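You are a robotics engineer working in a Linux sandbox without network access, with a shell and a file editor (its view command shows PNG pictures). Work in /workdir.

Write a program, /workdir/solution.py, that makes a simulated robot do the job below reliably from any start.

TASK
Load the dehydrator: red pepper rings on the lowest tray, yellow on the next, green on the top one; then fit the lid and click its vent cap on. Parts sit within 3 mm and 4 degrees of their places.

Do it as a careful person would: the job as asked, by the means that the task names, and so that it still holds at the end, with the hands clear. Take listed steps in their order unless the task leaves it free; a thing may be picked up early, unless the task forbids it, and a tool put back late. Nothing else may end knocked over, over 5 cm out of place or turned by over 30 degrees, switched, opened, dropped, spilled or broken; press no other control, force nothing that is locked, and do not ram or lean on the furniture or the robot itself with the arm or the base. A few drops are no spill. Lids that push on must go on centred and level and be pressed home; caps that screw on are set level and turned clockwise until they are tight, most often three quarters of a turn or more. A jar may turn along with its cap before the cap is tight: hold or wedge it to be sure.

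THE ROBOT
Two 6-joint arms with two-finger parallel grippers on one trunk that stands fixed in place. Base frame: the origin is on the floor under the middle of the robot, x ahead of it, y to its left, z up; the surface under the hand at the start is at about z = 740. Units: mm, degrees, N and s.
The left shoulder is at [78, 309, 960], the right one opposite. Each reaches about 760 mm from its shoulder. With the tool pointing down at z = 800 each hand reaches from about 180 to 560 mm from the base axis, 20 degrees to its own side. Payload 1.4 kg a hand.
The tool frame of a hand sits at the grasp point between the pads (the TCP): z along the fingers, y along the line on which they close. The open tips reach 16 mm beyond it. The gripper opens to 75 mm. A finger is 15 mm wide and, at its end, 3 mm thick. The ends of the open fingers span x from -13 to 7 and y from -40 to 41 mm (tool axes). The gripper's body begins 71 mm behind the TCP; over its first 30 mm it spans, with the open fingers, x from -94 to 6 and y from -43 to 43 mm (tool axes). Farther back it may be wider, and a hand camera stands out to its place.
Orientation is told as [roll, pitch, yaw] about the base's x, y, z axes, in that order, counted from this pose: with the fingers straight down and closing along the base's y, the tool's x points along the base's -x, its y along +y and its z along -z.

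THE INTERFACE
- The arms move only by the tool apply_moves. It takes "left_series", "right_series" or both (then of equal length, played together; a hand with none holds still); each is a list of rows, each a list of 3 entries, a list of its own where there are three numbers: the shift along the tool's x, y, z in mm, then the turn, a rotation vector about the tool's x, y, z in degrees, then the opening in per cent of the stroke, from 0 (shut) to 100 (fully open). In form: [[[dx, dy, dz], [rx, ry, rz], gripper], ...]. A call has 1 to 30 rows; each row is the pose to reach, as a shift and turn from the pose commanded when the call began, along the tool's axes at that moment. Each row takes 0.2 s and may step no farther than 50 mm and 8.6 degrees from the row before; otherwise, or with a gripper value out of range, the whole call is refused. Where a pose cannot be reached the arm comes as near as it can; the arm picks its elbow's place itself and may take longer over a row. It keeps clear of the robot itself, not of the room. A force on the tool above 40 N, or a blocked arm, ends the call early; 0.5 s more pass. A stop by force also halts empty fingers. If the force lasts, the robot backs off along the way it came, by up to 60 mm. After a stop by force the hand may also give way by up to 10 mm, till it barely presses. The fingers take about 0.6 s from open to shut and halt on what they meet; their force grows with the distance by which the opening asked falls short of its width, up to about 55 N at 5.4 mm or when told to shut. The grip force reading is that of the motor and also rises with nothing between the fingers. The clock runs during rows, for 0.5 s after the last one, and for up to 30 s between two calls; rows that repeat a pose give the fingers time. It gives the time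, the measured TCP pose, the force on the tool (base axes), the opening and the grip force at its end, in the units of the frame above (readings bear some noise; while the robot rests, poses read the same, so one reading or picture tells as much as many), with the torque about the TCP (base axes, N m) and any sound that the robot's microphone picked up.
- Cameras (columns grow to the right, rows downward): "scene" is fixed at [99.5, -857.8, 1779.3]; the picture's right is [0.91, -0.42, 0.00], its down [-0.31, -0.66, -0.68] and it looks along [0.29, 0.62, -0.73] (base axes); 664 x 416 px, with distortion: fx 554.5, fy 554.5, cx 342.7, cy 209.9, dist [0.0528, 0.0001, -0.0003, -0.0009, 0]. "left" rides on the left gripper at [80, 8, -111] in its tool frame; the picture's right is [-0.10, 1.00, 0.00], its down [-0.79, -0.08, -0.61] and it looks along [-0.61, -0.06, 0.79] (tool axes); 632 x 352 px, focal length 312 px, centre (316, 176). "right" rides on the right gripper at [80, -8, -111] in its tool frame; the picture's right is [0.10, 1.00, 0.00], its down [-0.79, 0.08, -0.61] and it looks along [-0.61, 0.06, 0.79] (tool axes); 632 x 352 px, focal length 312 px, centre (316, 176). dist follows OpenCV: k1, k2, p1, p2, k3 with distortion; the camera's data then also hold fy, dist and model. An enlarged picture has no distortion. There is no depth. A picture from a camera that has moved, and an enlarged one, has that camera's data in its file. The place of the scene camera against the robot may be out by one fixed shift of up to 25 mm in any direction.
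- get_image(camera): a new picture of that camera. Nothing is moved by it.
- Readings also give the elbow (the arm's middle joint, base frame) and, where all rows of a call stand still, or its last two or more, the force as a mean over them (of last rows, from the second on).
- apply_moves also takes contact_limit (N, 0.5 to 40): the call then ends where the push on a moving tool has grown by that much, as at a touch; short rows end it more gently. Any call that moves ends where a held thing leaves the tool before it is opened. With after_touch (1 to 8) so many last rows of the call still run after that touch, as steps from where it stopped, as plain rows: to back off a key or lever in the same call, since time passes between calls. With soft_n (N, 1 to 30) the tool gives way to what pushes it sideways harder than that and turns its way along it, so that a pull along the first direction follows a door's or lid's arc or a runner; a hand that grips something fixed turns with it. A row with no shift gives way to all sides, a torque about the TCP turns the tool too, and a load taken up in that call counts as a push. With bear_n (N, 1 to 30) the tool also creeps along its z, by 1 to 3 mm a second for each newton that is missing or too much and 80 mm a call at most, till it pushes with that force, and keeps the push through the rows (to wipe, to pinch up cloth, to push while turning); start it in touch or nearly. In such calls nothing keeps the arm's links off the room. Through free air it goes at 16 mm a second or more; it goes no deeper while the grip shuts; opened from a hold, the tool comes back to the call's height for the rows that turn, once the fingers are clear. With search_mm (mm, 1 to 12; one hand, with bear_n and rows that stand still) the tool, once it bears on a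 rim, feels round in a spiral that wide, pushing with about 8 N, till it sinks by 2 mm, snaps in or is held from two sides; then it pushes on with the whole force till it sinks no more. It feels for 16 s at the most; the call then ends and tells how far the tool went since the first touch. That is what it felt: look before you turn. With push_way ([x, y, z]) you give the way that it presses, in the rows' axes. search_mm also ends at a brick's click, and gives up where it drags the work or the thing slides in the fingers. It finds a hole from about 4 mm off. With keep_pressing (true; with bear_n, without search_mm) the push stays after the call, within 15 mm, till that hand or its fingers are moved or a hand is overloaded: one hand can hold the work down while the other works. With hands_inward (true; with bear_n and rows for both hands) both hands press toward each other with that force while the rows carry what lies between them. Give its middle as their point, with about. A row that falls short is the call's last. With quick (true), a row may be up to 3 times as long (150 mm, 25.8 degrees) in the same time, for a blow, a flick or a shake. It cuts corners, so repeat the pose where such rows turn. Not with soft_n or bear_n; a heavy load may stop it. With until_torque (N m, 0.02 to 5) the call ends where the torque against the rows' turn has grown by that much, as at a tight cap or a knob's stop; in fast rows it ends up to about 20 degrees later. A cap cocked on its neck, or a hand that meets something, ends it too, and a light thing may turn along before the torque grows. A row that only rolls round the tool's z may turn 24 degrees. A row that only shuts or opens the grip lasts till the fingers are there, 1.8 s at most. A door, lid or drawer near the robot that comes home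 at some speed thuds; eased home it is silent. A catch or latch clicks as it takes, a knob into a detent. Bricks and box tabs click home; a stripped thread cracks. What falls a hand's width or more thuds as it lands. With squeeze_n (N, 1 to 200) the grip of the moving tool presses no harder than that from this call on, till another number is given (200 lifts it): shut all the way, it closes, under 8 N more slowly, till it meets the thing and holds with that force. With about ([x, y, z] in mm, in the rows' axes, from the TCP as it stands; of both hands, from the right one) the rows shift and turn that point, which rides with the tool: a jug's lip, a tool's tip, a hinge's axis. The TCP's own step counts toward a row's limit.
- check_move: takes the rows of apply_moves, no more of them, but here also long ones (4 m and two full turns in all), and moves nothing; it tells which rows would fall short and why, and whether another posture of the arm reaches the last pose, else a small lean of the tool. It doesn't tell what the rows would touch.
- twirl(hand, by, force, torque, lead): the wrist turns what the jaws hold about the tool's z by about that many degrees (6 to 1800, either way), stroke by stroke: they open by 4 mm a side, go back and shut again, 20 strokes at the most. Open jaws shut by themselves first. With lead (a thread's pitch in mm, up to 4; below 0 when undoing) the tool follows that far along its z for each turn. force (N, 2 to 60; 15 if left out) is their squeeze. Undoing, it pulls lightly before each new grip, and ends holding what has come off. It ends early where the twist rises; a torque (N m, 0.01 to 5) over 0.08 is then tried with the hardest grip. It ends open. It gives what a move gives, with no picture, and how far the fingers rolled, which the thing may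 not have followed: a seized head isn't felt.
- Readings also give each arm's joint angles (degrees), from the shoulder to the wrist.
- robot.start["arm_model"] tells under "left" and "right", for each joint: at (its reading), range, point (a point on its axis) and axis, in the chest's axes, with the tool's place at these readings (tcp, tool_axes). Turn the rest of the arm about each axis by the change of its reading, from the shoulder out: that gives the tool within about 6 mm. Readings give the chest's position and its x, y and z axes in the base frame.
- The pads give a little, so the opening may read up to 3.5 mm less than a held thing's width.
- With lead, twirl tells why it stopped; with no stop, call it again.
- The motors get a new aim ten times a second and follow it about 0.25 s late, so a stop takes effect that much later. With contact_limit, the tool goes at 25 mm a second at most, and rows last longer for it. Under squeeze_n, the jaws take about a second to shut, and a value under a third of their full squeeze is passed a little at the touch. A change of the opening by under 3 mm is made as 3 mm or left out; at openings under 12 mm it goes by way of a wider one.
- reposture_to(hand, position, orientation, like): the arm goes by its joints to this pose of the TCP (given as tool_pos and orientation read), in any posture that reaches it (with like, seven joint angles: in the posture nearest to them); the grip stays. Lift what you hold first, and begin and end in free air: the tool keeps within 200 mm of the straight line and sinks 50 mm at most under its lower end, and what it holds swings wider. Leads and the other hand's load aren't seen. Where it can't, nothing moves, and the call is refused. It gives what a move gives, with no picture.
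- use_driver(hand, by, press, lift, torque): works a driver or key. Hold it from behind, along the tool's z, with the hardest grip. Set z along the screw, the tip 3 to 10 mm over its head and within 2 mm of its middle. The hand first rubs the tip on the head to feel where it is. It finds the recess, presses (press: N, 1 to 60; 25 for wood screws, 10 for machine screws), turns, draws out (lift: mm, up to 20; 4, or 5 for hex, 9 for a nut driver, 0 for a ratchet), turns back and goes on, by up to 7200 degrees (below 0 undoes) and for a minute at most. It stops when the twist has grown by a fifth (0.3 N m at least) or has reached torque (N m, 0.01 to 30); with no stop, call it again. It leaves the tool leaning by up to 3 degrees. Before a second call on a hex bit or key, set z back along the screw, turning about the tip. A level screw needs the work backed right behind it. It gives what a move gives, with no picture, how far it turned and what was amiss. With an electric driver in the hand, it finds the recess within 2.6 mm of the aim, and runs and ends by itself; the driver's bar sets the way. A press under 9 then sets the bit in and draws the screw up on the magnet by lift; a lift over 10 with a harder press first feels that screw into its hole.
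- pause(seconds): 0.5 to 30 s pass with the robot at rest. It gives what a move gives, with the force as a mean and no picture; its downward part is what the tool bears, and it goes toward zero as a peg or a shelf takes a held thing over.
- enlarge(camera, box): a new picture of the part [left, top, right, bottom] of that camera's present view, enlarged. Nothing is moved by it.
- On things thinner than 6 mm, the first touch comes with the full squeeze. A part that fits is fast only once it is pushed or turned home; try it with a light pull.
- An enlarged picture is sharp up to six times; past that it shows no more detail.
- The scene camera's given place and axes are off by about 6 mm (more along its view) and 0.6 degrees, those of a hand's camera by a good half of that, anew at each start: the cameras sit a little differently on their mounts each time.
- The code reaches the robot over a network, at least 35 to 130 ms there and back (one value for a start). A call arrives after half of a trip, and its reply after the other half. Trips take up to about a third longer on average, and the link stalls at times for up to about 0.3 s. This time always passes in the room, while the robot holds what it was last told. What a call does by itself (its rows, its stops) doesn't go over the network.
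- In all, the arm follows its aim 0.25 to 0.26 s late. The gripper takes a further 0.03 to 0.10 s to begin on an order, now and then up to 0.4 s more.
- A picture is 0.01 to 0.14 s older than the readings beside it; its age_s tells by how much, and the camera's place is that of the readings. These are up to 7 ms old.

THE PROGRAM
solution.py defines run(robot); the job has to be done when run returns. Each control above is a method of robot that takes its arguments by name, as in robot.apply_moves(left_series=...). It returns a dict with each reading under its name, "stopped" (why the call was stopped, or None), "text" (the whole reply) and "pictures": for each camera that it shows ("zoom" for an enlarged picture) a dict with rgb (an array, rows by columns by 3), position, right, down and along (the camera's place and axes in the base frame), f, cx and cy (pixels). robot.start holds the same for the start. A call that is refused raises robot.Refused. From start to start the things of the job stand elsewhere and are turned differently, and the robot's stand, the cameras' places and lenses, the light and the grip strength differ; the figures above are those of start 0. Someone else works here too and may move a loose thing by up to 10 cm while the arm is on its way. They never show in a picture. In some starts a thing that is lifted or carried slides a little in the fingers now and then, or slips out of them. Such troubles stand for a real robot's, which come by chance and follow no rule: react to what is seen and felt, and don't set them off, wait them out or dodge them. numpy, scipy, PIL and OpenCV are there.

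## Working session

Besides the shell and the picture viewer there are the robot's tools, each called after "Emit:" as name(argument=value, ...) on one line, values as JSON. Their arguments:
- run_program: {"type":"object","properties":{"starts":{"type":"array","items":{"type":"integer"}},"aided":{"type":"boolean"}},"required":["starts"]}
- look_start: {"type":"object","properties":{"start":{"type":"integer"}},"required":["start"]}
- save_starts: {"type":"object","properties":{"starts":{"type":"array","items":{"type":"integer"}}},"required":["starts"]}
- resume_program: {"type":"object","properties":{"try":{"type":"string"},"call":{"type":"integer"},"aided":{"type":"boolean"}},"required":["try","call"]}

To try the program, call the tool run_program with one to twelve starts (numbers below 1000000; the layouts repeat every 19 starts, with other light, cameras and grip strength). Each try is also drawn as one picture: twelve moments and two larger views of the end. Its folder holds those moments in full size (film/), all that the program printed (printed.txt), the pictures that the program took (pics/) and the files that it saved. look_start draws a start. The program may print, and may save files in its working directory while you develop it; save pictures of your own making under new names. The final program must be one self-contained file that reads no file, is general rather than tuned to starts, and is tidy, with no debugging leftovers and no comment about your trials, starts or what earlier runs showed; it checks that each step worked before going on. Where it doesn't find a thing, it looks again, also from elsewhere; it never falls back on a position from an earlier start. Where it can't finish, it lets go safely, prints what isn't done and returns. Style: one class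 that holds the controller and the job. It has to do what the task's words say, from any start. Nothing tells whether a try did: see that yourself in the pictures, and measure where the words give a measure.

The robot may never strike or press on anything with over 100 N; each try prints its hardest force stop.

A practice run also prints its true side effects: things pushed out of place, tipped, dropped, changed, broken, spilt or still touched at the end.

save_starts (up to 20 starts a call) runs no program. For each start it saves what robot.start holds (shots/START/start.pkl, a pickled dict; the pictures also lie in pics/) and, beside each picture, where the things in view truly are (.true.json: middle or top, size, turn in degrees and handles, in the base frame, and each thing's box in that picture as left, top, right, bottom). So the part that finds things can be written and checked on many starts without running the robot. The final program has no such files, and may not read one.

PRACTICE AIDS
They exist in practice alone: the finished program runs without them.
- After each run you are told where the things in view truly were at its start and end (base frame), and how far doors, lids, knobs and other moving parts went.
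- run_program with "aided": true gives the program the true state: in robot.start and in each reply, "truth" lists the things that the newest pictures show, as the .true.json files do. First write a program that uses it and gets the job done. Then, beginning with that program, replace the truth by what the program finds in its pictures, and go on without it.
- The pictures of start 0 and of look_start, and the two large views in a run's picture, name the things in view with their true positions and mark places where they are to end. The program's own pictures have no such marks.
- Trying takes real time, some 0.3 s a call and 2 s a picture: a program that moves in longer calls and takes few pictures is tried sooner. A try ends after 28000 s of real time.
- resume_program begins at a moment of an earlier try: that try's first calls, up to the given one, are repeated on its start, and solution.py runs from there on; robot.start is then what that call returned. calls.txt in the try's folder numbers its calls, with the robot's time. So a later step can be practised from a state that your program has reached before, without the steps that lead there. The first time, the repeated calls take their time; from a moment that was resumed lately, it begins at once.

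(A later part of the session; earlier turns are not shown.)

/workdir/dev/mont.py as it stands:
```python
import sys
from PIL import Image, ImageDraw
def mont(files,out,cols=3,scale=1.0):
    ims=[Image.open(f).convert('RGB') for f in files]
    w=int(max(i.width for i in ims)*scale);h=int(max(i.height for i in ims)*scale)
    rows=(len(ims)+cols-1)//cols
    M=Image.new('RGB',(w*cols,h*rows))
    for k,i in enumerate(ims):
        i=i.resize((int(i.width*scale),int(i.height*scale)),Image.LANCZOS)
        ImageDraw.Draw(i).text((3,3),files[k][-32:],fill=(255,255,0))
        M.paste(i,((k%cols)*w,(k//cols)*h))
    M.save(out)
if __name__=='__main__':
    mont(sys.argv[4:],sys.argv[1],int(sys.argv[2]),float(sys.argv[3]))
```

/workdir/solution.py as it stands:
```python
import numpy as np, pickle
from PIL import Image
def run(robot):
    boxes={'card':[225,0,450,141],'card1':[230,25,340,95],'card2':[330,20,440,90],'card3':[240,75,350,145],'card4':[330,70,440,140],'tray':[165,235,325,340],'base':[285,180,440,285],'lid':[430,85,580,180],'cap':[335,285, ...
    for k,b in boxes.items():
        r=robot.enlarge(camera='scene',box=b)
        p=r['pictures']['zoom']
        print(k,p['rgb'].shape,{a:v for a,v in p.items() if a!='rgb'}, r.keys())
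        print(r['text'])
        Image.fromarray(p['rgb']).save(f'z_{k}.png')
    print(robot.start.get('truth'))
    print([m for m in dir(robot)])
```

View /workdir/dev/m1.png

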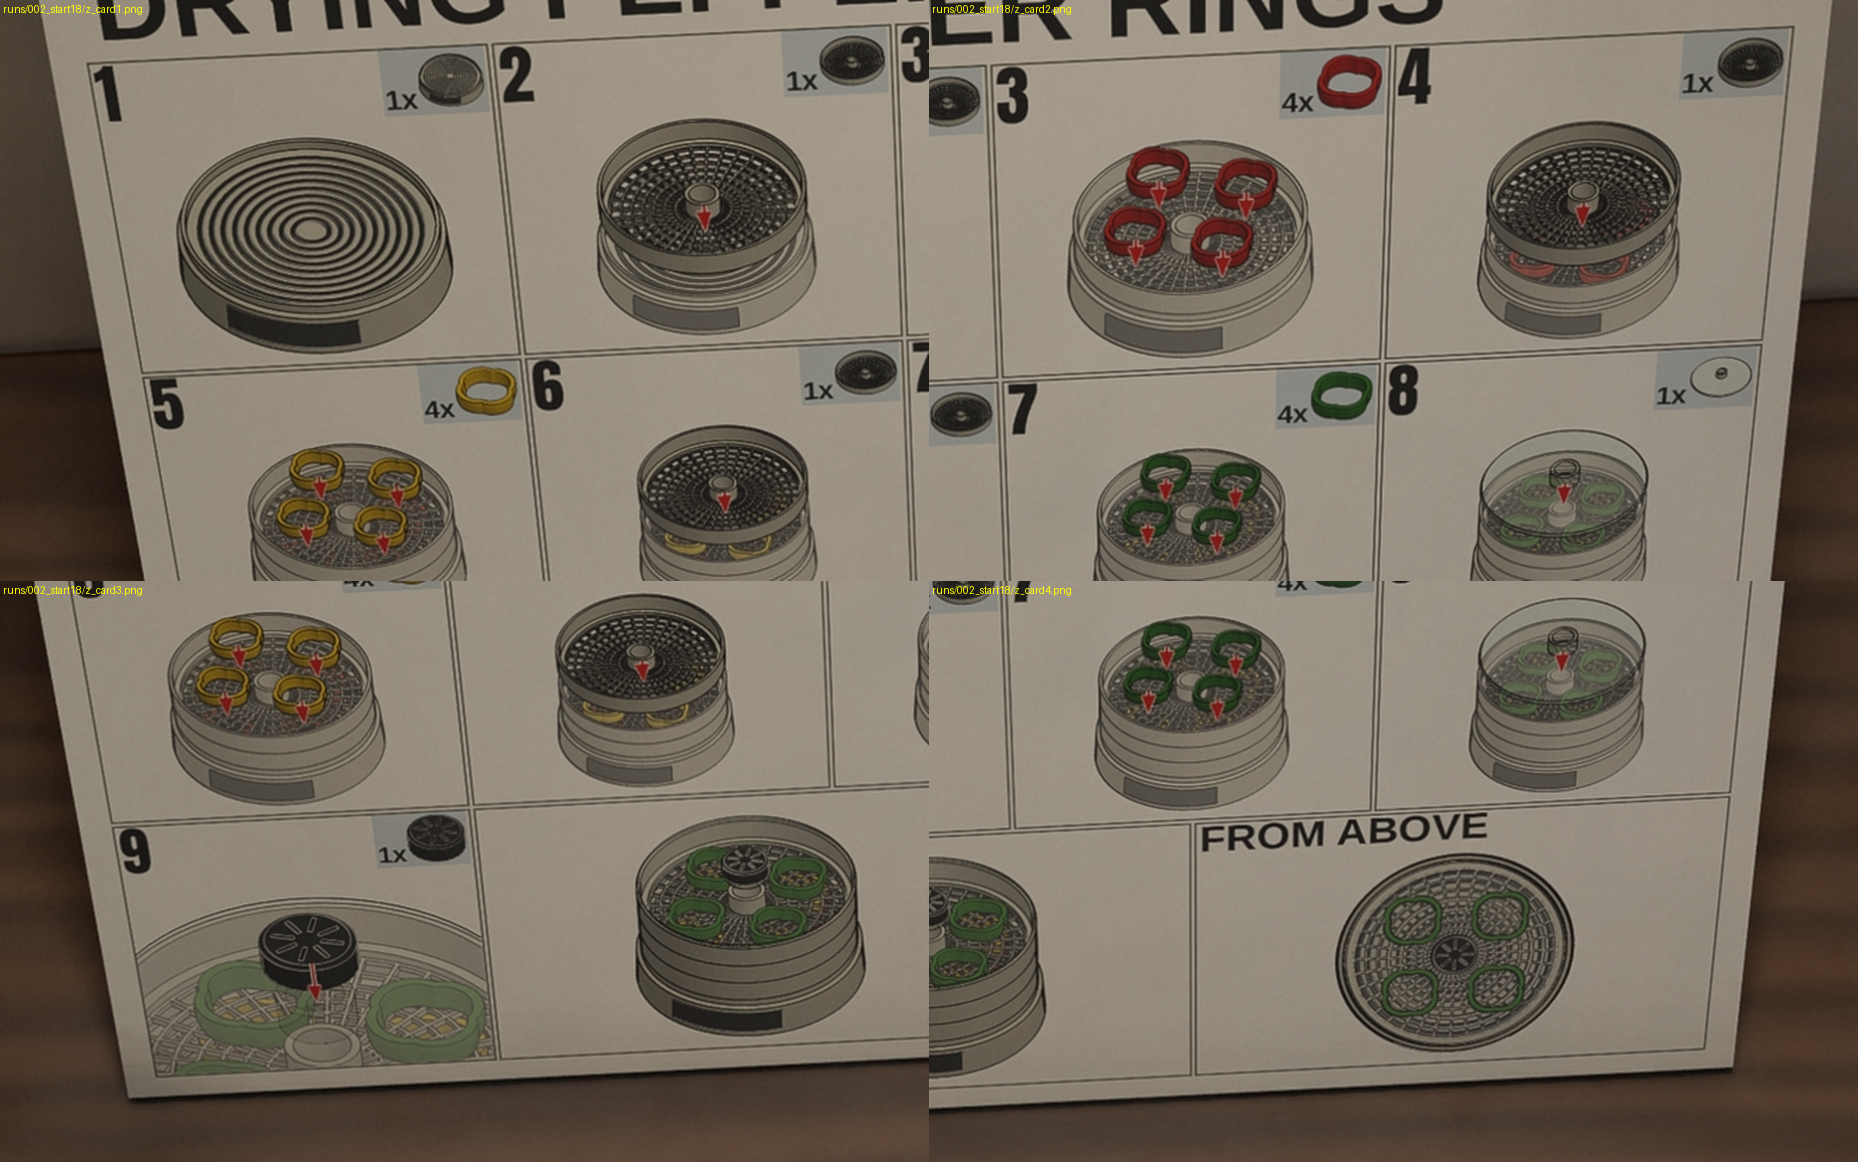

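View /workdir/dev/m2.png

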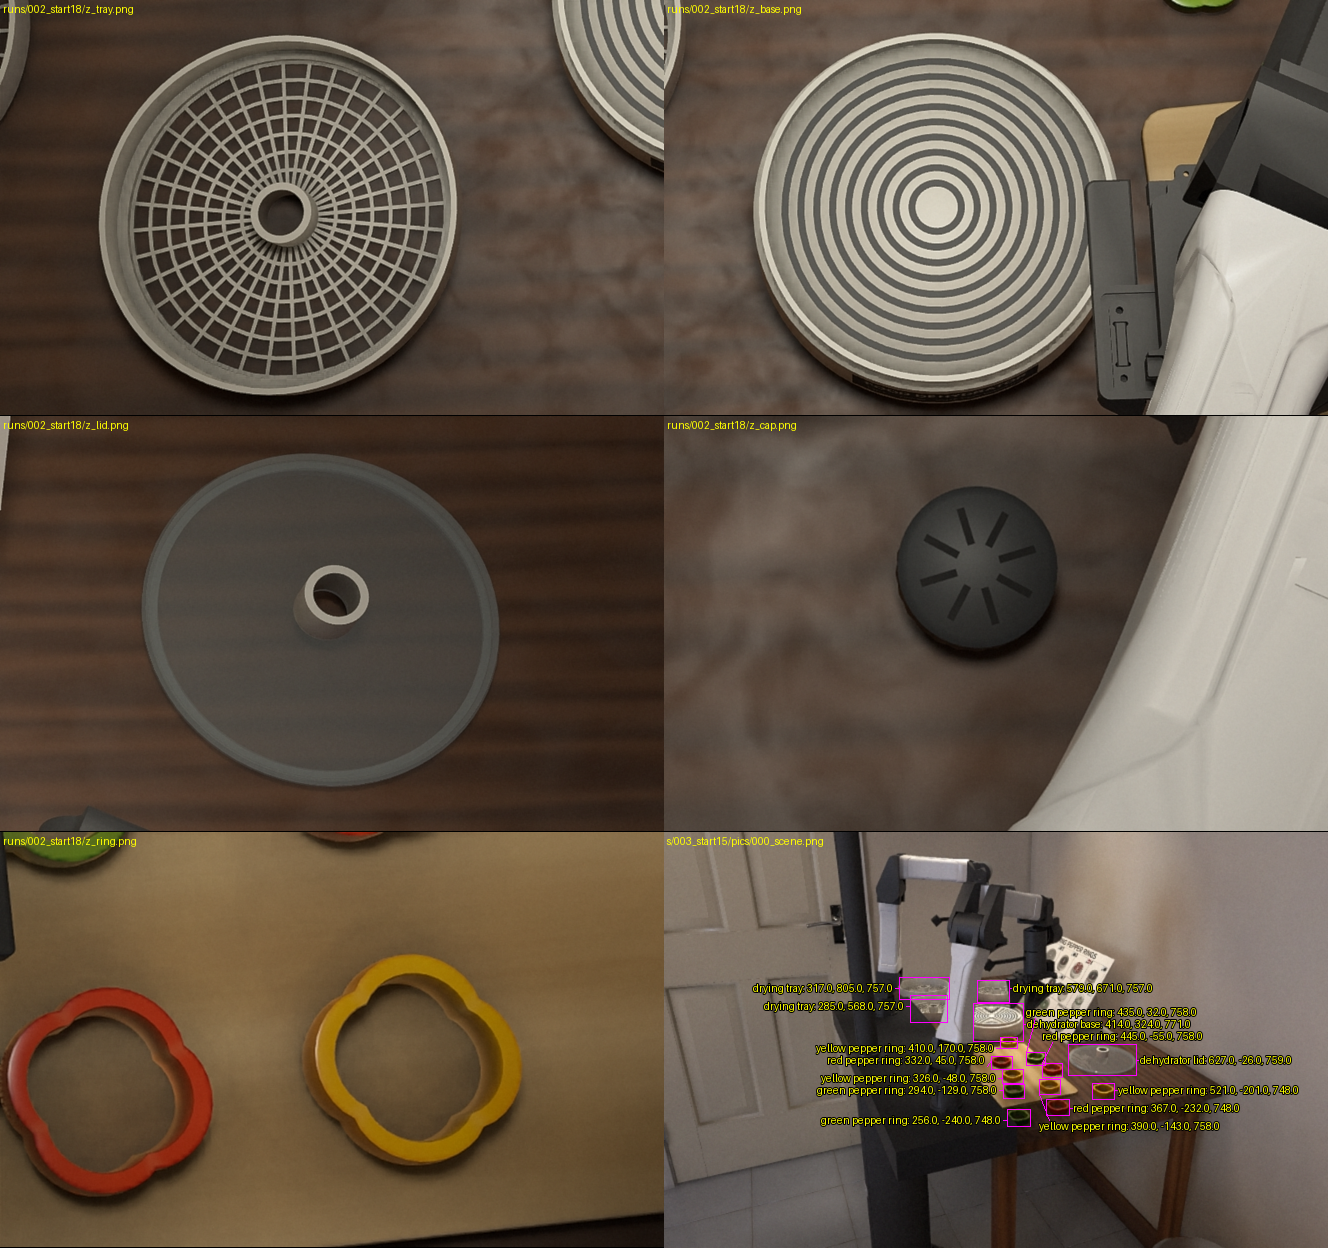

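```bash
cd /workdir; cat > dev/kin.py <<'E'
import numpy as np, cv2
from scipy.spatial.transform import Rotation as Rot
DOWN=np.diag([-1.,1.,-1.])
def rv(v): return cv2.Rodrigues(np.asarray(v,float))[0]
def vr(R): return Rot.from_matrix(R).as_rotvec()
def ori(o): return Rot.from_euler('xyz',o,degrees=True).as_matrix()@DOWN
J=[0,1,3,4,5,6]
class Kin:
    def __init__(s,m,chest):
        s.at=np.radians(m['at'])[J]; s.lim=np.radians(m['range'])[J]
        s.pt=np.array(m['point'])[J]+chest; s.ax=np.array(m['axis'])[J]; s.ax/=np.linalg.norm(s.ax,axis=1)[:,None]
        s.p0=np.array(m['tcp'])+chest; u,_,v=np.linalg.svd(np.array(m['tool_axes']).T); s.R0=u@v
    def fk(s,q,full=False):
        R=np.eye(3);t=np.zeros(3);P=[];A=[]
        for i in range(6):
            P.append(R@s.pt[i]+t);A.append(R@s.ax[i])
            r=rv(s.ax[i]*(q[i]-s.at[i]))
            t=t+R@(s.pt[i]-r@s.pt[i]);R=R@r
        p=R@s.p0+t;R=R@s.R0
        if full: return p,R,np.array(P),np.array(A)
        return p,R
    def ik(s,p,R,q0,n=60):
        q=np.array(q0,float)
        for _ in range(n):
            a,B,P,A=s.fk(q,True)
            e=np.r_[p-a,200*vr(R@B.T)]
            if np.abs(e).max()<0.02: break
            Jm=np.r_[np.cross(A,a-P).T,200*A.T]
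            d=np.linalg.solve(Jm.T@Jm+25*np.eye(6),Jm.T@e)
            q=np.clip(q+d*min(1,0.4/np.abs(d).max()),s.lim[:,0],s.lim[:,1])
        return q,np.linalg.norm(e)
E
python3 - <<'E'
import sys;sys.path.insert(0,'dev')
from kin import *
import pickle
np.set_printoptions(precision=2,suppress=True,linewidth=150)
D=[pickle.load(open(f'shots/{s}/start.pkl','rb')) for s in range(19)]
for h in('left','right'):
    K=Kin(D[0]['arm_model'][h],np.array([0,0,960.]))
    for d in D[:8]:
        q=np.radians(d['arm_model'][h]['at'])[J]
        p,R=K.fk(q)
        Rm=ori(d[h+'_orientation']); pm=np.array(d[h+'_tool_pos'])
        c=d['pictures'][h]
        print(h,p-pm,np.degrees(vr(R@Rm.T)),Rm.T@(c['position']-pm),Rm.T@c['along'],Rm.T@c['right'],c['f'],c['cx'],c['cy'],c['rgb'].shape)
    p,R,P,A=K.fk(np.radians([0,0,90,0,90,0]),True);print(p,R,P,A,sep='\n')
for d in D: 
    c=d['pictures']['scene'];print(c['f'],c['cx'],c['cy'],c['dist'],c['rgb'].shape,d['chest position'])
E
```

```text
left [-0.1  0.1  0. ] [ 0.01 -0.02 -0.04] [  81.03    6.28 -109.83] [-0.61 -0.06  0.79] [-0.1  1.  -0. ] 311.7 316.0 176.0 (352, 632, 3)
left [-0.03 -0.05  0.08] [ 0.02 -0.02 -0.01] [  81.53    6.7  -110.15] [-0.61 -0.06  0.79] [-0.1   0.99 -0.  ] 311.7 316.0 176.0 (352, 632, 3)
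left [-0.13  0.1  -0.05] [ 0.02  0.   -0.02] [  80.58    9.64 -109.88] [-0.61 -0.06  0.79] [-0.1  1.  -0. ] 311.7 316.0 176.0 (352, 632, 3)
left [0.15 0.16 0.11] [-0.   -0.05 -0.03] [  81.59    8.84 -110.08] [-0.61 -0.06  0.79] [-0.1  1.  -0. ] 311.7 316.0 176.0 (352, 632, 3)
left [-0.13  0.1   0.04] [-0.02  0.02  0.  ] [  79.75    9.38 -110.14] [-0.61 -0.06  0.79] [-0.1  1.  -0. ] 311.7 316.0 176.0 (352, 632, 3)
left [0.04 0.1  0.04] [-0.   -0.03  0.05] [  81.21    8.5  -110.12] [-0.61 -0.06  0.79] [-0.1  1.  -0. ] 311.7 316.0 176.0 (352, 632, 3)
left [-0.27  0.04  0.07] [ 0.    0.05 -0.02] [  82.31    8.34 -110.17] [-0.61 -0.06  0.79] [-0.1  1.  -0. ] 311.7 316.0 176.0 (352, 632, 3)
left [-0.26  0.   -0.01] [0.01 0.02 0.05] [  82.31    7.54 -109.94] [-0.61 -0.06  0.79] [-0.1  1.   0. ] 311.7 316.0 176.0 (352, 632, 3)
[ 565.3   300.   1239.95]
[[-0.  0.  1.]
 [-0.  1. -0.]
 [-1. -0. -0.]]
[[  60.    300.    919.1 ]
 [  80.    300.    960.  ]
 [  79.94  299.94 1224.03]
 [ 324.98  300.01 1284.01]
 [ 399.02  300.02 1323.54]
 [ 434.3   299.97 1284.02]]
[[ 0.  0. -1.]
 [-0.  1.  0.]
 [-0.  1. -0.]
 [-0.  1.  0.]
 [ 0.  0.  1.]
 [-1.  0.  0.]]
right [-0.1  0.  -0.2] [-0.01  0.01 -0.  ] [  79.82   -8.31 -110.02] [-0.61  0.06  0.79] [ 0.1  1.  -0. ] 311.7 316.0 176.0 (352, 632, 3)
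right [-0.   -0.06 -0.2 ] [ 0.04  0.04 -0.02] [  80.03   -8.71 -110.42] [-0.61  0.06  0.79] [ 0.1  1.  -0. ] 311.7 316.0 176.0 (352, 632, 3)
right [ 0.01 -0.03  0.12] [-0.02  0.01 -0.05] [  81.17   -7.5  -110.36] [-0.61  0.06  0.79] [0.1 1.  0. ] 311.7 316.0 176.0 (352, 632, 3)
right [ 0.11 -0.01 -0.06] [-0.02  0.01 -0.01] [  80.79   -8.13 -110.41] [-0.61  0.06  0.79] [0.1 1.  0. ] 311.7 316.0 176.0 (352, 632, 3)
right [ 0.23 -0.1  -0.1 ] [-0.02  0.02 -0.05] [  80.56   -7.23 -110.26] [-0.61  0.06  0.79] [ 0.1  1.  -0. ] 311.7 316.0 176.0 (352, 632, 3)
right [ 0.06  0.05 -0.14] [-0.04 -0.01 -0.  ] [  80.95   -7.89 -110.28] [-0.61  0.06  0.79] [ 0.1  1.  -0. ] 311.7 316.0 176.0 (352, 632, 3)
right [-0.17 -0.17 -0.12] [-0.04 -0.03 -0.02] [  81.06   -8.69 -110.  ] [-0.61  0.06  0.79] [0.1 1.  0. ] 311.7 316.0 176.0 (352, 632, 3)
right [-0.06 -0.05 -0.13] [-0.    0.04 -0.03] [  80.35   -8.56 -110.24] [-0.61  0.06  0.79] [0.1 1.  0. ] 311.7 316.0 176.0 (352, 632, 3)
[ 565.31 -300.08 1239.99]
[[ 0.  0.  1.]
 [ 0.  1. -0.]
 [-1.  0.  0.]]
[[  60.   -300.    919.1 ]
 [  79.95 -300.    960.  ]
 [  79.97 -299.99 1223.97]
 [ 325.   -300.04 1284.  ]
 [ 398.93 -300.05 1323.47]
 [ 434.3  -300.05 1284.  ]]
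[[ 0.  0.  1.]
 [ 0.  1.  0.]
 [ 0.  1. -0.]
 [ 0.  1. -0.]
 [ 0. -0. -1.]
 [ 1. -0.  0.]]
554.5 342.7 209.9 [ 0.05  0.   -0.   -0.    0.  ] (416, 664, 3) [0.0, -0.1, 959.9]
341.0 342.7 209.9 [ 0.05  0.   -0.   -0.    0.  ] (416, 664, 3) [0.2, -0.0, 960.3]
554.5 342.7 209.9 [ 0.05  0.   -0.   -0.    0.  ] (416, 664, 3) [-0.1, -0.1, 960.0]
398.9 342.7 209.9 [ 0.05  0.   -0.   -0.    0.  ] (416, 664, 3) [-0.1, 0.0, 960.0]
484.4 342.7 209.9 [ 0.05  0.   -0.   -0.    0.  ] (416, 664, 3) [-0.1, -0.1, 960.2]
460.1 342.7 209.9 [ 0.05  0.   -0.   -0.    0.  ] (416, 664, 3) [-0.0, 0.1, 960.1]
384.6 342.7 209.9 [ 0.05  0.   -0.   -0.    0.  ] (416, 664, 3) [-0.1, -0.0, 960.0]
369.3 342.7 209.9 [ 0.05  0.   -0.   -0.    0.  ] (416, 664, 3) [-0.0, 0.1, 959.9]
554.5 342.7 209.9 [ 0.05  0.   -0.   -0.    0.  ] (416, 664, 3) [0.2, 0.1, 959.9]
355.6 342.7 209.9 [ 0.05  0.   -0.   -0.    0.  ] (416, 664, 3) [0.1, -0.0, 959.9]
554.5 342.7 209.9 [ 0.05  0.   -0.   -0.    0.  ] (416, 664, 3) [0.1, 0.1, 960.0]
554.5 342.7 209.9 [ 0.05  0.   -0.   -0.    0.  ] (416, 664, 3) [-0.1, -0.1, 960.2]
428.2 342.7 209.9 [ 0.05  0.   -0.   -0.    0.  ] (416, 664, 3) [-0.1, -0.0, 960.1]
365.9 342.7 209.9 [ 0.05  0.   -0.   -0.    0.  ] (416, 664, 3) [0.0, 0.1, 960.1]
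421.5 342.7 209.9 [ 0.05  0.   -0.   -0.    0.  ] (416, 664, 3) [0.1, 0.0, 959.9]
554.5 342.7 209.9 [ 0.05  0.   -0.   -0.    0.  ] (416, 664, 3) [-0.1, 0.1, 960.0]
554.5 342.7 209.9 [ 0.05  0.   -0.   -0.    0.  ] (416, 664, 3) [0.0, -0.1, 959.9]
397.2 342.7 209.9 [ 0.05  0.   -0.   -0.    0.  ] (416, 664, 3) [-0.1, -0.0, 959.9]
523.2 342.7 209.9 [ 0.05  0.   -0.   -0.    0.  ] (416, 664, 3) [-0.0, 0.3, 959.9]
```

```bash
cd /workdir; cat > dev/base.py <<'E'
import pickle, time
from PIL import Image
np.set_printoptions(precision=2,suppress=True,linewidth=170)
def tool(az,tilt=0,spin=0):
    return rv([0,0,np.radians(az)])@rv([0,-np.radians(tilt),0])@rv([0,0,np.radians(spin)])@DOWN
class Dev:
    def __init__(s,robot):
        s.r=robot; s.last=robot.start; s.log=[]
        s.K={h:Kin(robot.start['arm_model'][h],np.array([0,0,960.])) for h in('left','right')}
        s.cmd={h:s.pose(h) for h in s.K}; s.g={h:100 for h in s.K}
    def pose(s,h): return np.array(s.last[h+'_tool_pos']),ori(s.last[h+'_orientation'])
    def q(s,h): return np.radians(s.last[h+'_joint angles'])[J]
    def go(s,h,p=None,R=None,g=None,step=40,hold=0,**kw):
        p0,R0=s.cmd[h]
        p=p0 if p is None else np.array(p,float); R=R0 if R is None else R
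        if g is not None: s.g[h]=g
        d=R0.T@(p-p0); w=np.degrees(vr(R0.T@R))
        n=int(max(1,np.ceil(np.linalg.norm(d)/step),np.ceil(np.linalg.norm(w)/8)))
        rows=[[(d*min(k,n)/n).tolist(),(w*min(k,n)/n).tolist(),s.g[h]] for k in range(1,n+1+hold)]
        t=time.time()
        s.last=s.r.apply_moves(**{h+'_series':rows},**kw)
        s.cmd[h]=(p,R)
        a,B=s.pose(h)
        print(h,'cmd',p,'err',a-p,np.degrees(vr(B@R.T)),'F',s.last[h+'_wrist_force'],'open',s.last[h+'_opening'],s.last[h+'_grip_force'],s.last['stopped'],'t',s.last['time_s'],list(s.last.get('pictures',{})))
        return s.last
    def pic(s,cam,name,box=None):
        r=s.r.enlarge(camera=cam,box=box) if box else s.r.get_image(camera=cam)
        p=r['pictures']['zoom' if box else cam]
        Image.fromarray(p['rgb']).save(name+'.png')
        pickle.dump(dict(pic=p,last={k:v for k,v in s.last.items() if k!='pictures'},truth=r.get('truth')),open(name+'.pkl','wb'))
        return p
    def zoom(s,cam,name,P,half,ref):
        d=np.array(P)-ref['position']; z=d@ref['along']
        u=ref['cx']+ref['f']*(d@ref['right'])/z; v=ref['cy']+ref['f']*(d@ref['down'])/z
        w=half*ref['f']/z; H,W=ref['rgb'].shape[:2]
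        return s.pic(cam,name,[int(max(0,u-w)),int(max(0,v-w*H/W)),int(min(W,u+w)),int(min(H,v+w*H/W))])
E
cat > dev/e1.py <<'E'
def run(robot):
    d=Dev(robot)
    r=d.go('left',[400,274,950],tool(0))
    print(r['text']); print(r.keys())
    d.go('left',hold=3)
    d.pic('left','a')
    for dp in ([1,0,0],[1,0,0],[1,0,0],[2,0,0],[5,0,0],[-1,0,0],[-1,0,0],[-2,0,0],[-2,0,0],[-4,0,0],[-10,0,0],[0,1,0],[0,1,0],[0,2,0],[0,2,0],[0,4,0],[0,-2,0],[0,-2,0],[0,-2,0],[0,-4,0],[0,0,-2],[0,0,-2],[0,0,-4],[0,0,-8],[0,0,2],[0,0,2],[0,0,4],[0,0,4],[0,0,8]):
        d.go('left',d.cmd['left'][0]+dp)
    print(robot.check_move(left_series=[[[-300,0,0],[0,0,0],100]])['text'])
    r=robot.pause(seconds=1); print(r['text'])
    d.go('left',[440,274,880],tool(0))
    d.pic('left','b')
    d.go('left',g=0,hold=4)
    d.pic('left','c')
    r=robot.get_image(camera='left');print(r['text'],r.keys())
E
cat dev/kin.py dev/base.py dev/e1.py > solution.py
```

```text
(no output)
```

Emit:
run_program(starts=[18])

```text
start 18: the program ran to its end; ended at 31 s after 39 calls; force stops 0; side effects: none; picture: runs/004_start18/film.png
truly, at the start (base frame, mm): dehydrator base middle [440.0, 274.0, 771.0], turned -91.0 degrees; drying tray middle [334.0, 538.0, 757.0], turned 1.0 degrees; red pepper ring middle [375.0, -76.0, 758.0], turned 12.0 degrees; red pepper ring middle [285.0, 6.0, 758.0], turned 25.0 degrees; red pepper ring middle [500.0, -35.0, 758.0], turned 142.0 degrees; red pepper ring middle [281.0, 92.0, 758.0], turned 56.0 degrees; drying tray middle [453.0, 787.0, 757.0], turned -80.0 degrees; yellow pepper ring middle [368.0, 95.0, 758.0], turned 84.0 degrees; yellow pepper ring middle [511.0, -217.0, 754.0], turned 26.0 degrees; yellow pepper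 ring middle [287.0, -78.0, 758.0], turned 38.0 degrees; yellow pepper ring middle [429.0, -261.0, 748.0], turned 3.0 degrees; drying tray middle [571.0, 517.0, 757.0], turned 11.0 degrees; green pepper ring middle [585.0, 105.0, 748.0], turned -179.0 degrees; green pepper ring middle [315.0, -266.0, 748.0], turned -4.0 degrees; green pepper ring middle [509.0, 50.0, 757.0], turned -137.0 degrees; green pepper ring middle [373.0, 11.0, 758.0], turned 67.0 degrees
truly, at the end (base frame, mm): dehydrator base middle [440.0, 274.0, 771.0], turned -91.0 degrees; drying tray middle [334.0, 538.0, 757.0], turned 1.0 degrees; red pepper ring middle [375.0, -76.0, 758.0], turned 12.0 degrees; red pepper ring middle [285.0, 6.0, 758.0], turned 25.0 degrees; red pepper ring middle [500.0, -35.0, 758.0], turned 142.0 degrees; red pepper ring middle [281.0, 92.0, 758.0], turned 56.0 degrees; drying tray middle [453.0, 787.0, 757.0], turned -80.0 degrees; yellow pepper ring middle [368.0, 95.0, 758.0], turned 84.0 degrees; yellow pepper ring middle [511.0, -217.0, 754.0], turned 26.0 degrees; yellow pepper ring middle [287.0, -78.0, 758.0], turned 38.0 degrees; yellow pepper ring middle [429.0, -261.0, 748.0], turned 3.0 degrees; drying tray middle [571.0, 517.0, 757.0], turned 11.0 degrees; green pepper ring middle [585.0, 105.0, 748.0], turned -179.0 degrees; green pepper ring middle [315.0, -266.0, 748.0], turned -4.0 degrees; green pepper ring middle [509.0, 50.0, 757.0], turned -137.0 degrees; green pepper ring middle [373.0, 11.0, 758.0], turned 67.0 degrees
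  0.1] F [4.1, -0.2, 0.7] open 75.0 0.1 None t 17.0 []
left cmd [390. 278. 950.] err [ 0.6  1.8 -6.5] [0.  1.5 0. ] F [3.7, 0.8, -0.1] open 75.0 0.1 None t 17.8 []
left cmd [390. 274. 950.] err [ 0.4  2.4 -6.3] [ 0.   1.5 -0.3] F [4.1, -0.9, 0.9] open 75.0 0.0 None t 18.5 []
left cmd [390. 274. 948.] err [ 0.9  2.3 -4.6] [ 0.   1.3 -0.3] F [3.4, -1.1, 1.2] open 75.0 0.2 None t 19.3 []
left cmd [390. 274. 946.] err [ 1.   2.1 -4.3] [ 0.   1.3 -0.3] F [4.4, -0.8, 1.0] open 75.0 0.2 None t 20.1 []
left cmd [390. 274. 942.] err [ 1.1  2.1 -3.5] [ 0.   1.3 -0.3] F [3.1, 0.2, 1.4] open 75.0 0.1 None t 20.8 []
left cmd [390. 274. 934.] err [-0.5  2.1 -2.7] [ 0.   1.4 -0.3] F [3.6, 0.7, 1.6] open 75.0 0.0 None t 21.6 []
left cmd [390. 274. 936.] err [ 0.7  1.9 -5. ] [ 0.   1.2 -0.2] F [3.0, 0.3, 0.2] open 75.0 0.0 None t 22.4 []
left cmd [390. 274. 938.] err [ 0.4  1.9 -6.8] [ 0.   1.2 -0.2] F [3.2, 1.4, 0.2] open 75.0 0.0 None t 23.2 []
left cmd [390. 274. 942.] err [ -0.2   1.9 -10.5] [ 0.   1.3 -0.2] F [0.4, 1.0, -1.9] open 75.0 0.1 None t 23.9 []
left cmd [390. 274. 946.] err [ -2.2   1.8 -12.9] [ 0.   1.8 -0.2] F [-0.6, 0.6, -1.4] open 75.0 0.1 None t 24.7 []
left cmd [390. 274. 954.] err [ -1.1   1.9 -13.4] [ 0.   1.6 -0.2] F [0.5, -0.5, -1.6] open 75.0 0.1 None t 25.5 []
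left hand would fall short: row 1 (row 1: joint 4 at its end (1 is at the shoulder); short by 217.0 mm and 0.0 degrees; no clear posture reaches the last pose from here)
time_s: 27.1
left_tool_pos: [387.7, 276.1, 941.1]
left_orientation: [0.0, 1.9, -0.3]
left_wrist_force: [0.3, 0.0, -1.9]
left_mean force: [-0.14, 0.21, -2.08]
left_ft_torque: [0.0, -0.04, -0.04]
left_opening: 75.0
left_grip_force: 0.1
left_joint angles: [3.7, 24.4, 0.0, 84.1, 73.5, 89.9, 3.4]
left_elbow: [189.2, 292.0, 1200.1]
right_tool_pos: [251.3, -99.1, 1021.9]
right_orientation: [0.6, 0.4, 1.1]
right_wrist_force: [0.3, 0.8, 0.4]
right_mean force: [0.1, -0.07, -0.09]
right_ft_torque: [0.02, 0.01, -0.02]
right_opening: 75.0
right_grip_force: 0.1
right_joint angles: [40.2, 9.0, 0.0, 85.4, 85.6, 89.3, 39.1]
right_elbow: [106.8, -261.1, 1220.9]
chest position: [-0.0, 0.3, 959.9]
chest axes: [[1.0, 0.0, 0.0], [0.0, 1.0, 0.0], [0.0, 0.0, 1.0]]
left cmd [440. 274. 880.] err [-10.3   0.8   1.2] [ 0.   1.5 -0.1] F [-4.3, 0.4, -0.7] open 75.0 0.2 None t 28.3 []
left cmd [440. 274. 880.] err [-4.4  0.4  3.4] [-0.1  0.4 -0.1] F [-3.6, -0.9, -0.4] open 0.0 43.4 None t 30.6 []
taken dict_keys(['stopped', 'text', 'taken', 'pictures'])
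```

```bash
cd /workdir; d=$(ls -d runs/* | tail -1); cat $d/printed.txt; ls $d/pics | wc -l
```

```text
left cmd [400. 274. 950.] err [-3.4 -0.2  1.6] [-0.1  0.1  1.5] F [-3.7, 0.7, -2.6] open 75.0 0.0 None t 1.6 []
time_s: 1.6
left_tool_pos: [396.6, 273.8, 951.6]
left_orientation: [-0.1, 0.1, 1.5]
left_wrist_force: [-3.7, 0.7, -2.6]
left_ft_torque: [-0.08, 0.05, 0.01]
left_opening: 75.0
left_grip_force: 0.0
left_joint angles: [3.7, 24.5, 0.0, 81.1, 74.4, 89.9, 5.2]
left_elbow: [189.0, 291.9, 1200.0]
right_tool_pos: [251.3, -99.1, 1021.9]
right_orientation: [0.6, 0.4, 1.1]
right_wrist_force: [-0.2, 0.3, -0.3]
right_ft_torque: [0.02, 0.0, 0.03]
right_opening: 75.0
right_grip_force: 0.0
right_joint angles: [40.2, 9.0, 0.0, 85.4, 85.6, 89.3, 39.1]
right_elbow: [106.8, -261.1, 1220.9]
left joints allow a turn about the tool's z of: [120.0, -120.0]
chest position: [-0.0, 0.3, 959.9]
chest axes: [[1.0, 0.0, 0.0], [0.0, 1.0, 0.0], [0.0, 0.0, 1.0]]
dict_keys(['stopped', 'text', 'time_s', 'left_tool_pos', 'left_orientation', 'left_wrist_force', 'left_ft_torque', 'left_opening', 'left_grip_force', 'left_joint angles', 'left_elbow', 'right_tool_pos', 'right_orientation', 'right_wrist_force', 'right_ft_torque', 'right_opening', 'right_grip_force', 'right_joint angles', 'right_elbow', "left joints allow a turn about the tool's z of", 'chest position', 'chest axes', 'pictures'])
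left cmd [400. 274. 950.] err [-2.9  1.3  1.8] [-0.1 -0.   0.6] F [-4.2, 0.2, -1.8] open 75.0 0.1 None t 2.9 []
left cmd [401. 274. 950.] err [-3.2  1.1  2.3] [-0.1 -0.2  0.6] F [-4.8, 1.0, -1.4] open 75.0 0.1 None t 3.9 []
left cmd [402. 274. 950.] err [-2.8  0.9  2.2] [-0.1 -0.3  0.6] F [-5.2, 1.0, -2.0] open 75.0 0.1 None t 4.6 []
left cmd [403. 274. 950.] err [-3.7  0.9  2.2] [-0.1 -0.3  0.6] F [-4.4, 0.0, -2.2] open 75.0 0.1 None t 5.4 []
left cmd [405. 274. 950.] err [-4.5  0.4  2.1] [-0.1 -0.3  0.5] F [-4.8, -0.1, -1.8] open 75.0 0.1 None t 6.2 []
left cmd [410. 274. 950.] err [-2.9  0.8  1.1] [-0.2 -0.7  0.6] F [-4.9, -0.7, -1.9] open 75.0 0.0 None t 7.0 []
left cmd [409. 274. 950.] err [-1.6  0.8  2.2] [-0.2 -0.7  0.6] F [-3.4, 0.7, -1.7] open 75.0 0.0 None t 7.7 []
left cmd [408. 274. 950.] err [-0.6  0.3  2.4] [-0.2 -0.8  0.5] F [-2.6, 0.6, -0.9] open 75.0 0.0 None t 8.5 []
left cmd [406. 274. 950.] err [1.7 0.5 2.5] [-0.2 -0.8  0.5] F [0.0, -0.1, 0.2] open 75.0 0.0 None t 9.3 []
left cmd [404. 274. 950.] err [3.5 0.2 2.5] [-0.2 -0.8  0.5] F [0.7, -0.4, 1.1] open 75.0 0.0 None t 10.1 []
left cmd [400. 274. 950.] err [ 3.   0.3 -1.5] [-0.1  0.2  0.5] F [2.8, -0.1, 1.8] open 75.0 0.1 None t 10.8 []
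left cmd [390. 274. 950.] err [-0.9  0.9 -7.2] [-0.01  2.1   0.5 ] F [4.6, 0.4, 0.4] open 75.0 0.1 None t 11.6 []
left cmd [390. 275. 950.] err [ 0.2  0.1 -6. ] [-0.01  1.6   0.4 ] F [4.2, 0.1, 1.1] open 75.0 0.0 None t 12.3 []
left cmd [390. 276. 950.] err [ 0.2  0.  -6. ] [-0.01  1.6   0.6 ] F [4.0, -0.8, 0.5] open 75.0 0.0 None t 13.1 []
left cmd [390. 278. 950.] err [ 0.3 -1.2 -6.1] [-0.01  1.6   0.5 ] F [4.9, -0.3, 1.0] open 75.0 0.0 None t 13.9 []
left cmd [390. 280. 950.] err [ 0.4 -2.6 -6.4] [-0.   1.5  0.3] F [3.5, -0.7, 1.3] open 75.0 0.0 None t 14.7 []
left cmd [390. 284. 950.] err [ 0.9 -2.2 -6.5] [-0.   1.4  0.4] F [6.0, -0.1, 1.9] open 75.0 0.0 None t 15.4 []
left cmd [390. 282. 950.] err [ 0.8 -0.3 -6.4] [-0.   1.5  0.3] F [4.4, 0.1, 1.2] open 75.0 0.1 None t 16.2 []
left cmd [390. 280. 950.] err [ 0.6  0.3 -6.4] [-0.   1.5  0.1] F [4.1, -0.2, 0.7] open 75.0 0.1 None t 17.0 []
left cmd [390. 278. 950.] err [ 0.6  1.8 -6.5] [0.  1.5 0. ] F [3.7, 0.8, -0.1] open 75.0 0.1 None t 17.8 []
left cmd [390. 274. 950.] err [ 0.4  2.4 -6.3] [ 0.   1.5 -0.3] F [4.1, -0.9, 0.9] open 75.0 0.0 None t 18.5 []
left cmd [390. 274. 948.] err [ 0.9  2.3 -4.6] [ 0.   1.3 -0.3] F [3.4, -1.1, 1.2] open 75.0 0.2 None t 19.3 []
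left cmd [390. 274. 946.] err [ 1.   2.1 -4.3] [ 0.   1.3 -0.3] F [4.4, -0.8, 1.0] open 75.0 0.2 None t 20.1 []
left cmd [390. 274. 942.] err [ 1.1  2.1 -3.5] [ 0.   1.3 -0.3] F [3.1, 0.2, 1.4] open 75.0 0.1 None t 20.8 []
left cmd [390. 274. 934.] err [-0.5  2.1 -2.7] [ 0.   1.4 -0.3] F [3.6, 0.7, 1.6] open 75.0 0.0 None t 21.6 []
left cmd [390. 274. 936.] err [ 0.7  1.9 -5. ] [ 0.   1.2 -0.2] F [3.0, 0.3, 0.2] open 75.0 0.0 None t 22.4 []
left cmd [390. 274. 938.] err [ 0.4  1.9 -6.8] [ 0.   1.2 -0.2] F [3.2, 1.4, 0.2] open 75.0 0.0 None t 23.2 []
left cmd [390. 274. 942.] err [ -0.2   1.9 -10.5] [ 0.   1.3 -0.2] F [0.4, 1.0, -1.9] open 75.0 0.1 None t 23.9 []
left cmd [390. 274. 946.] err [ -2.2   1.8 -12.9] [ 0.   1.8 -0.2] F [-0.6, 0.6, -1.4] open 75.0 0.1 None t 24.7 []
left cmd [390. 274. 954.] err [ -1.1   1.9 -13.4] [ 0.   1.6 -0.2] F [0.5, -0.5, -1.6] open 75.0 0.1 None t 25.5 []
left hand would fall short: row 1 (row 1: joint 4 at its end (1 is at the shoulder); short by 217.0 mm and 0.0 degrees; no clear posture reaches the last pose from here)
time_s: 27.1
left_tool_pos: [387.7, 276.1, 941.1]
left_orientation: [0.0, 1.9, -0.3]
left_wrist_force: [0.3, 0.0, -1.9]
left_mean force: [-0.14, 0.21, -2.08]
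left_ft_torque: [0.0, -0.04, -0.04]
left_opening: 75.0
left_grip_force: 0.1
left_joint angles: [3.7, 24.4, 0.0, 84.1, 73.5, 89.9, 3.4]
left_elbow: [189.2, 292.0, 1200.1]
right_tool_pos: [251.3, -99.1, 1021.9]
right_orientation: [0.6, 0.4, 1.1]
right_wrist_force: [0.3, 0.8, 0.4]
right_mean force: [0.1, -0.07, -0.09]
right_ft_torque: [0.02, 0.01, -0.02]
right_opening: 75.0
right_grip_force: 0.1
right_joint angles: [40.2, 9.0, 0.0, 85.4, 85.6, 89.3, 39.1]
right_elbow: [106.8, -261.1, 1220.9]
chest position: [-0.0, 0.3, 959.9]
chest axes: [[1.0, 0.0, 0.0], [0.0, 1.0, 0.0], [0.0, 0.0, 1.0]]
left cmd [440. 274. 880.] err [-10.3   0.8   1.2] [ 0.   1.5 -0.1] F [-4.3, 0.4, -0.7] open 75.0 0.2 None t 28.3 []
left cmd [440. 274. 880.] err [-4.4  0.4  3.4] [-0.1  0.4 -0.1] F [-3.6, -0.9, -0.4] open 0.0 43.4 None t 30.6 []
taken dict_keys(['stopped', 'text', 'taken', 'pictures'])
14
```

```bash
cd /workdir; python3 dev/mont.py dev/m1.png 2 1.4 runs/004_start18/{a,b,c}.png
```

```text
(no output)
```

View /workdir/dev/m1.png

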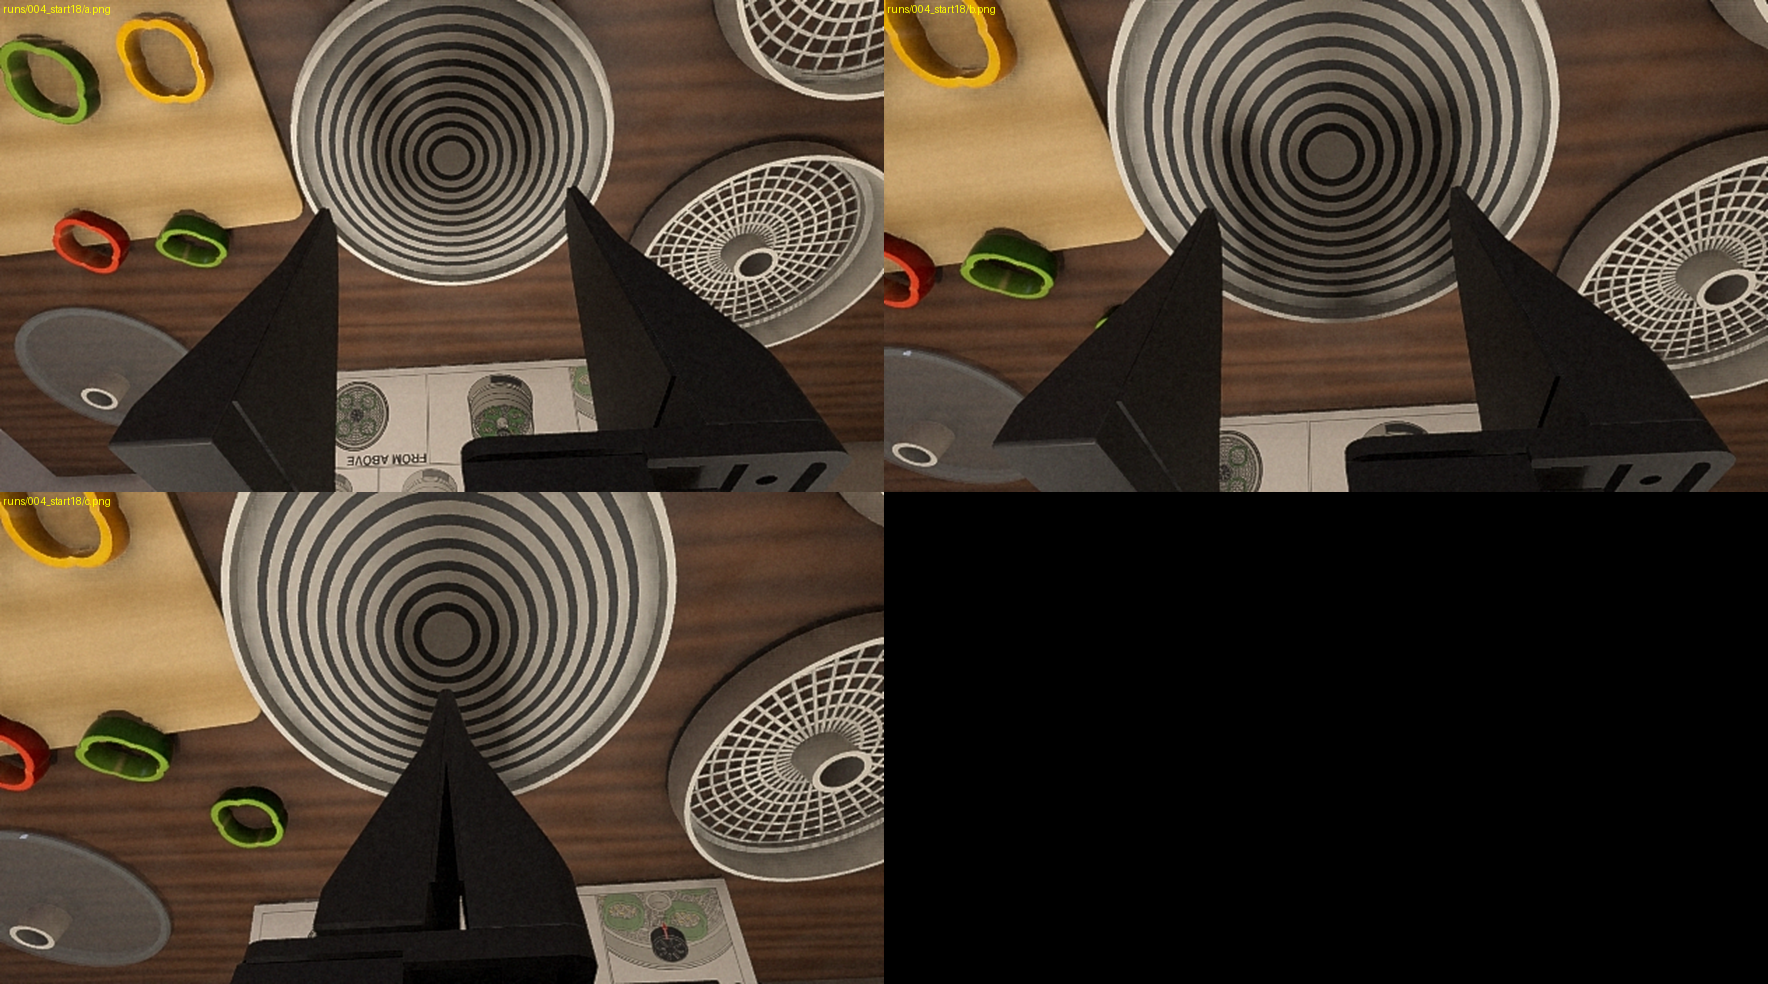

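```bash
cd /workdir; python3 - <<'E'
s=open('dev/base.py').read()
s=s.replace("""        print(h,'cmd',p,""","""        qc,_=s.K[h].ik(p,R,s.q(h))
        s.log.append(dict(h=h,p=p,R=R,qc=qc,last={k:v for k,v in s.last.items() if k!='pictures'},kw=kw))
        pickle.dump(s.log,open('log.pkl','wb'))
        print(file=LOG,flush=True,*[h,'dq',np.degrees(s.q(h)-qc),'cmd',p,""").replace("list(s.last.get('pictures',{})))","])")
s=s.replace("def tool(","LOG=open('log.txt','w')\ndef tool(")
open('dev/base.py','w').write(s)
E
cat > dev/e2.py <<'E'
def run(robot):
    d=Dev(robot)
    d.go('right',[300,-300,980],tool(0))
    d.go('left',[540,190,900],tool(-13,25),hold=2)
    p=d.pic('left','card')
    d.zoom('left','card_a',[690,160,790],70,p)
    d.zoom('left','card_b',[690,290,790],70,p)
    d.pic('left','card_c',[210,100,420,220])
    d.go('left',[400,274,950],tool(0))
    d.go('left',[400,274,800+100],tool(0))
    # side views of the left gripper with the right camera
    d.go('left',[380,100,950],tool(0),g=60)
    d.go('right',[330,-120,900],tool(35,25,40),hold=2)
    p=d.pic('right','grip_side')
    d.go('left',[380,100,950],tool(-90),g=60)
    p=d.pic('right','grip_side2')
    d.go('left',[380,100,950],tool(90),g=60)
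    p=d.pic('right','grip_side3')
    d.go('left',[380,300,950],tool(0),g=100)
    # low view of the lid and base
    d.go('right',[450,-200,900],tool(15,25,0))
    d.go('right',[480,-200,835],tool(15,38,0),hold=2)
    p=d.pic('right','lid')
    d.go('right',[400,-100,900],tool(30,20,30))
    d.go('right',[380,0,850],tool(40,25,30),hold=2)
    p=d.pic('right','base')
    d.zoom('right','base_z',[440,170,790],50,p)
    d.zoom('right','base_z2',[340,274,790],50,p)
    d.zoom('right','cap_z',[300,200,750],50,p)
    d.go('right',[330,-120,950],tool(35,0,0))
    d.go('left',[330,350,900],tool(10,10,50))
    d.go('left',[300,380,830],tool(20,25,60),hold=2)
    p=d.pic('left','tray')
    d.zoom('left','tray_z',[334,538,755],50,p)
    d.zoom('left','tray_z2',[234,538,755],50,p)
    d.zoom('left','tray_z3',[334,638,755],50,p)
    d.zoom('left','tray_z4',[453,787,755],120,p)
E
cat dev/kin.py dev/base.py dev/e2.py > solution.py
```

```text
(no output)
```

Emit:
run_program(starts=[18])

```text
start 18: the program ran to its end; ended at 38 s after 33 calls; force stops 0; side effects: none; picture: runs/005_start18/film.png
truly, at the start (base frame, mm): dehydrator base middle [440.0, 274.0, 771.0], turned -91.0 degrees; drying tray middle [334.0, 538.0, 757.0], turned 1.0 degrees; red pepper ring middle [375.0, -76.0, 758.0], turned 12.0 degrees; red pepper ring middle [285.0, 6.0, 758.0], turned 25.0 degrees; red pepper ring middle [500.0, -35.0, 758.0], turned 142.0 degrees; red pepper ring middle [281.0, 92.0, 758.0], turned 56.0 degrees; drying tray middle [453.0, 787.0, 757.0], turned -80.0 degrees; yellow pepper ring middle [368.0, 95.0, 758.0], turned 84.0 degrees; yellow pepper ring middle [511.0, -217.0, 754.0], turned 26.0 degrees; yellow pepper ring middle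 [287.0, -78.0, 758.0], turned 38.0 degrees; yellow pepper ring middle [429.0, -261.0, 748.0], turned 3.0 degrees; drying tray middle [571.0, 517.0, 757.0], turned 11.0 degrees; green pepper ring middle [585.0, 105.0, 748.0], turned -179.0 degrees; green pepper ring middle [315.0, -266.0, 748.0], turned -4.0 degrees; green pepper ring middle [509.0, 50.0, 757.0], turned -137.0 degrees; green pepper ring middle [373.0, 11.0, 758.0], turned 67.0 degrees
truly, at the end (base frame, mm): dehydrator base middle [440.0, 274.0, 771.0], turned -91.0 degrees; drying tray middle [334.0, 538.0, 757.0], turned 1.0 degrees; red pepper ring middle [375.0, -76.0, 758.0], turned 12.0 degrees; red pepper ring middle [285.0, 6.0, 758.0], turned 25.0 degrees; red pepper ring middle [500.0, -35.0, 758.0], turned 142.0 degrees; red pepper ring middle [281.0, 92.0, 758.0], turned 56.0 degrees; drying tray middle [453.0, 787.0, 757.0], turned -80.0 degrees; yellow pepper ring middle [368.0, 95.0, 758.0], turned 84.0 degrees; yellow pepper ring middle [511.0, -217.0, 754.0], turned 26.0 degrees; yellow pepper ring middle [287.0, -78.0, 758.0], turned 38.0 degrees; yellow pepper ring middle [429.0, -261.0, 748.0], turned 3.0 degrees; drying tray middle [571.0, 517.0, 757.0], turned 11.0 degrees; green pepper ring middle [585.0, 105.0, 748.0], turned -179.0 degrees; green pepper ring middle [315.0, -266.0, 748.0], turned -4.0 degrees; green pepper ring middle [509.0, 50.0, 757.0], turned -137.0 degrees; green pepper ring middle [373.0, 11.0, 758.0], turned 67.0 degrees
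```

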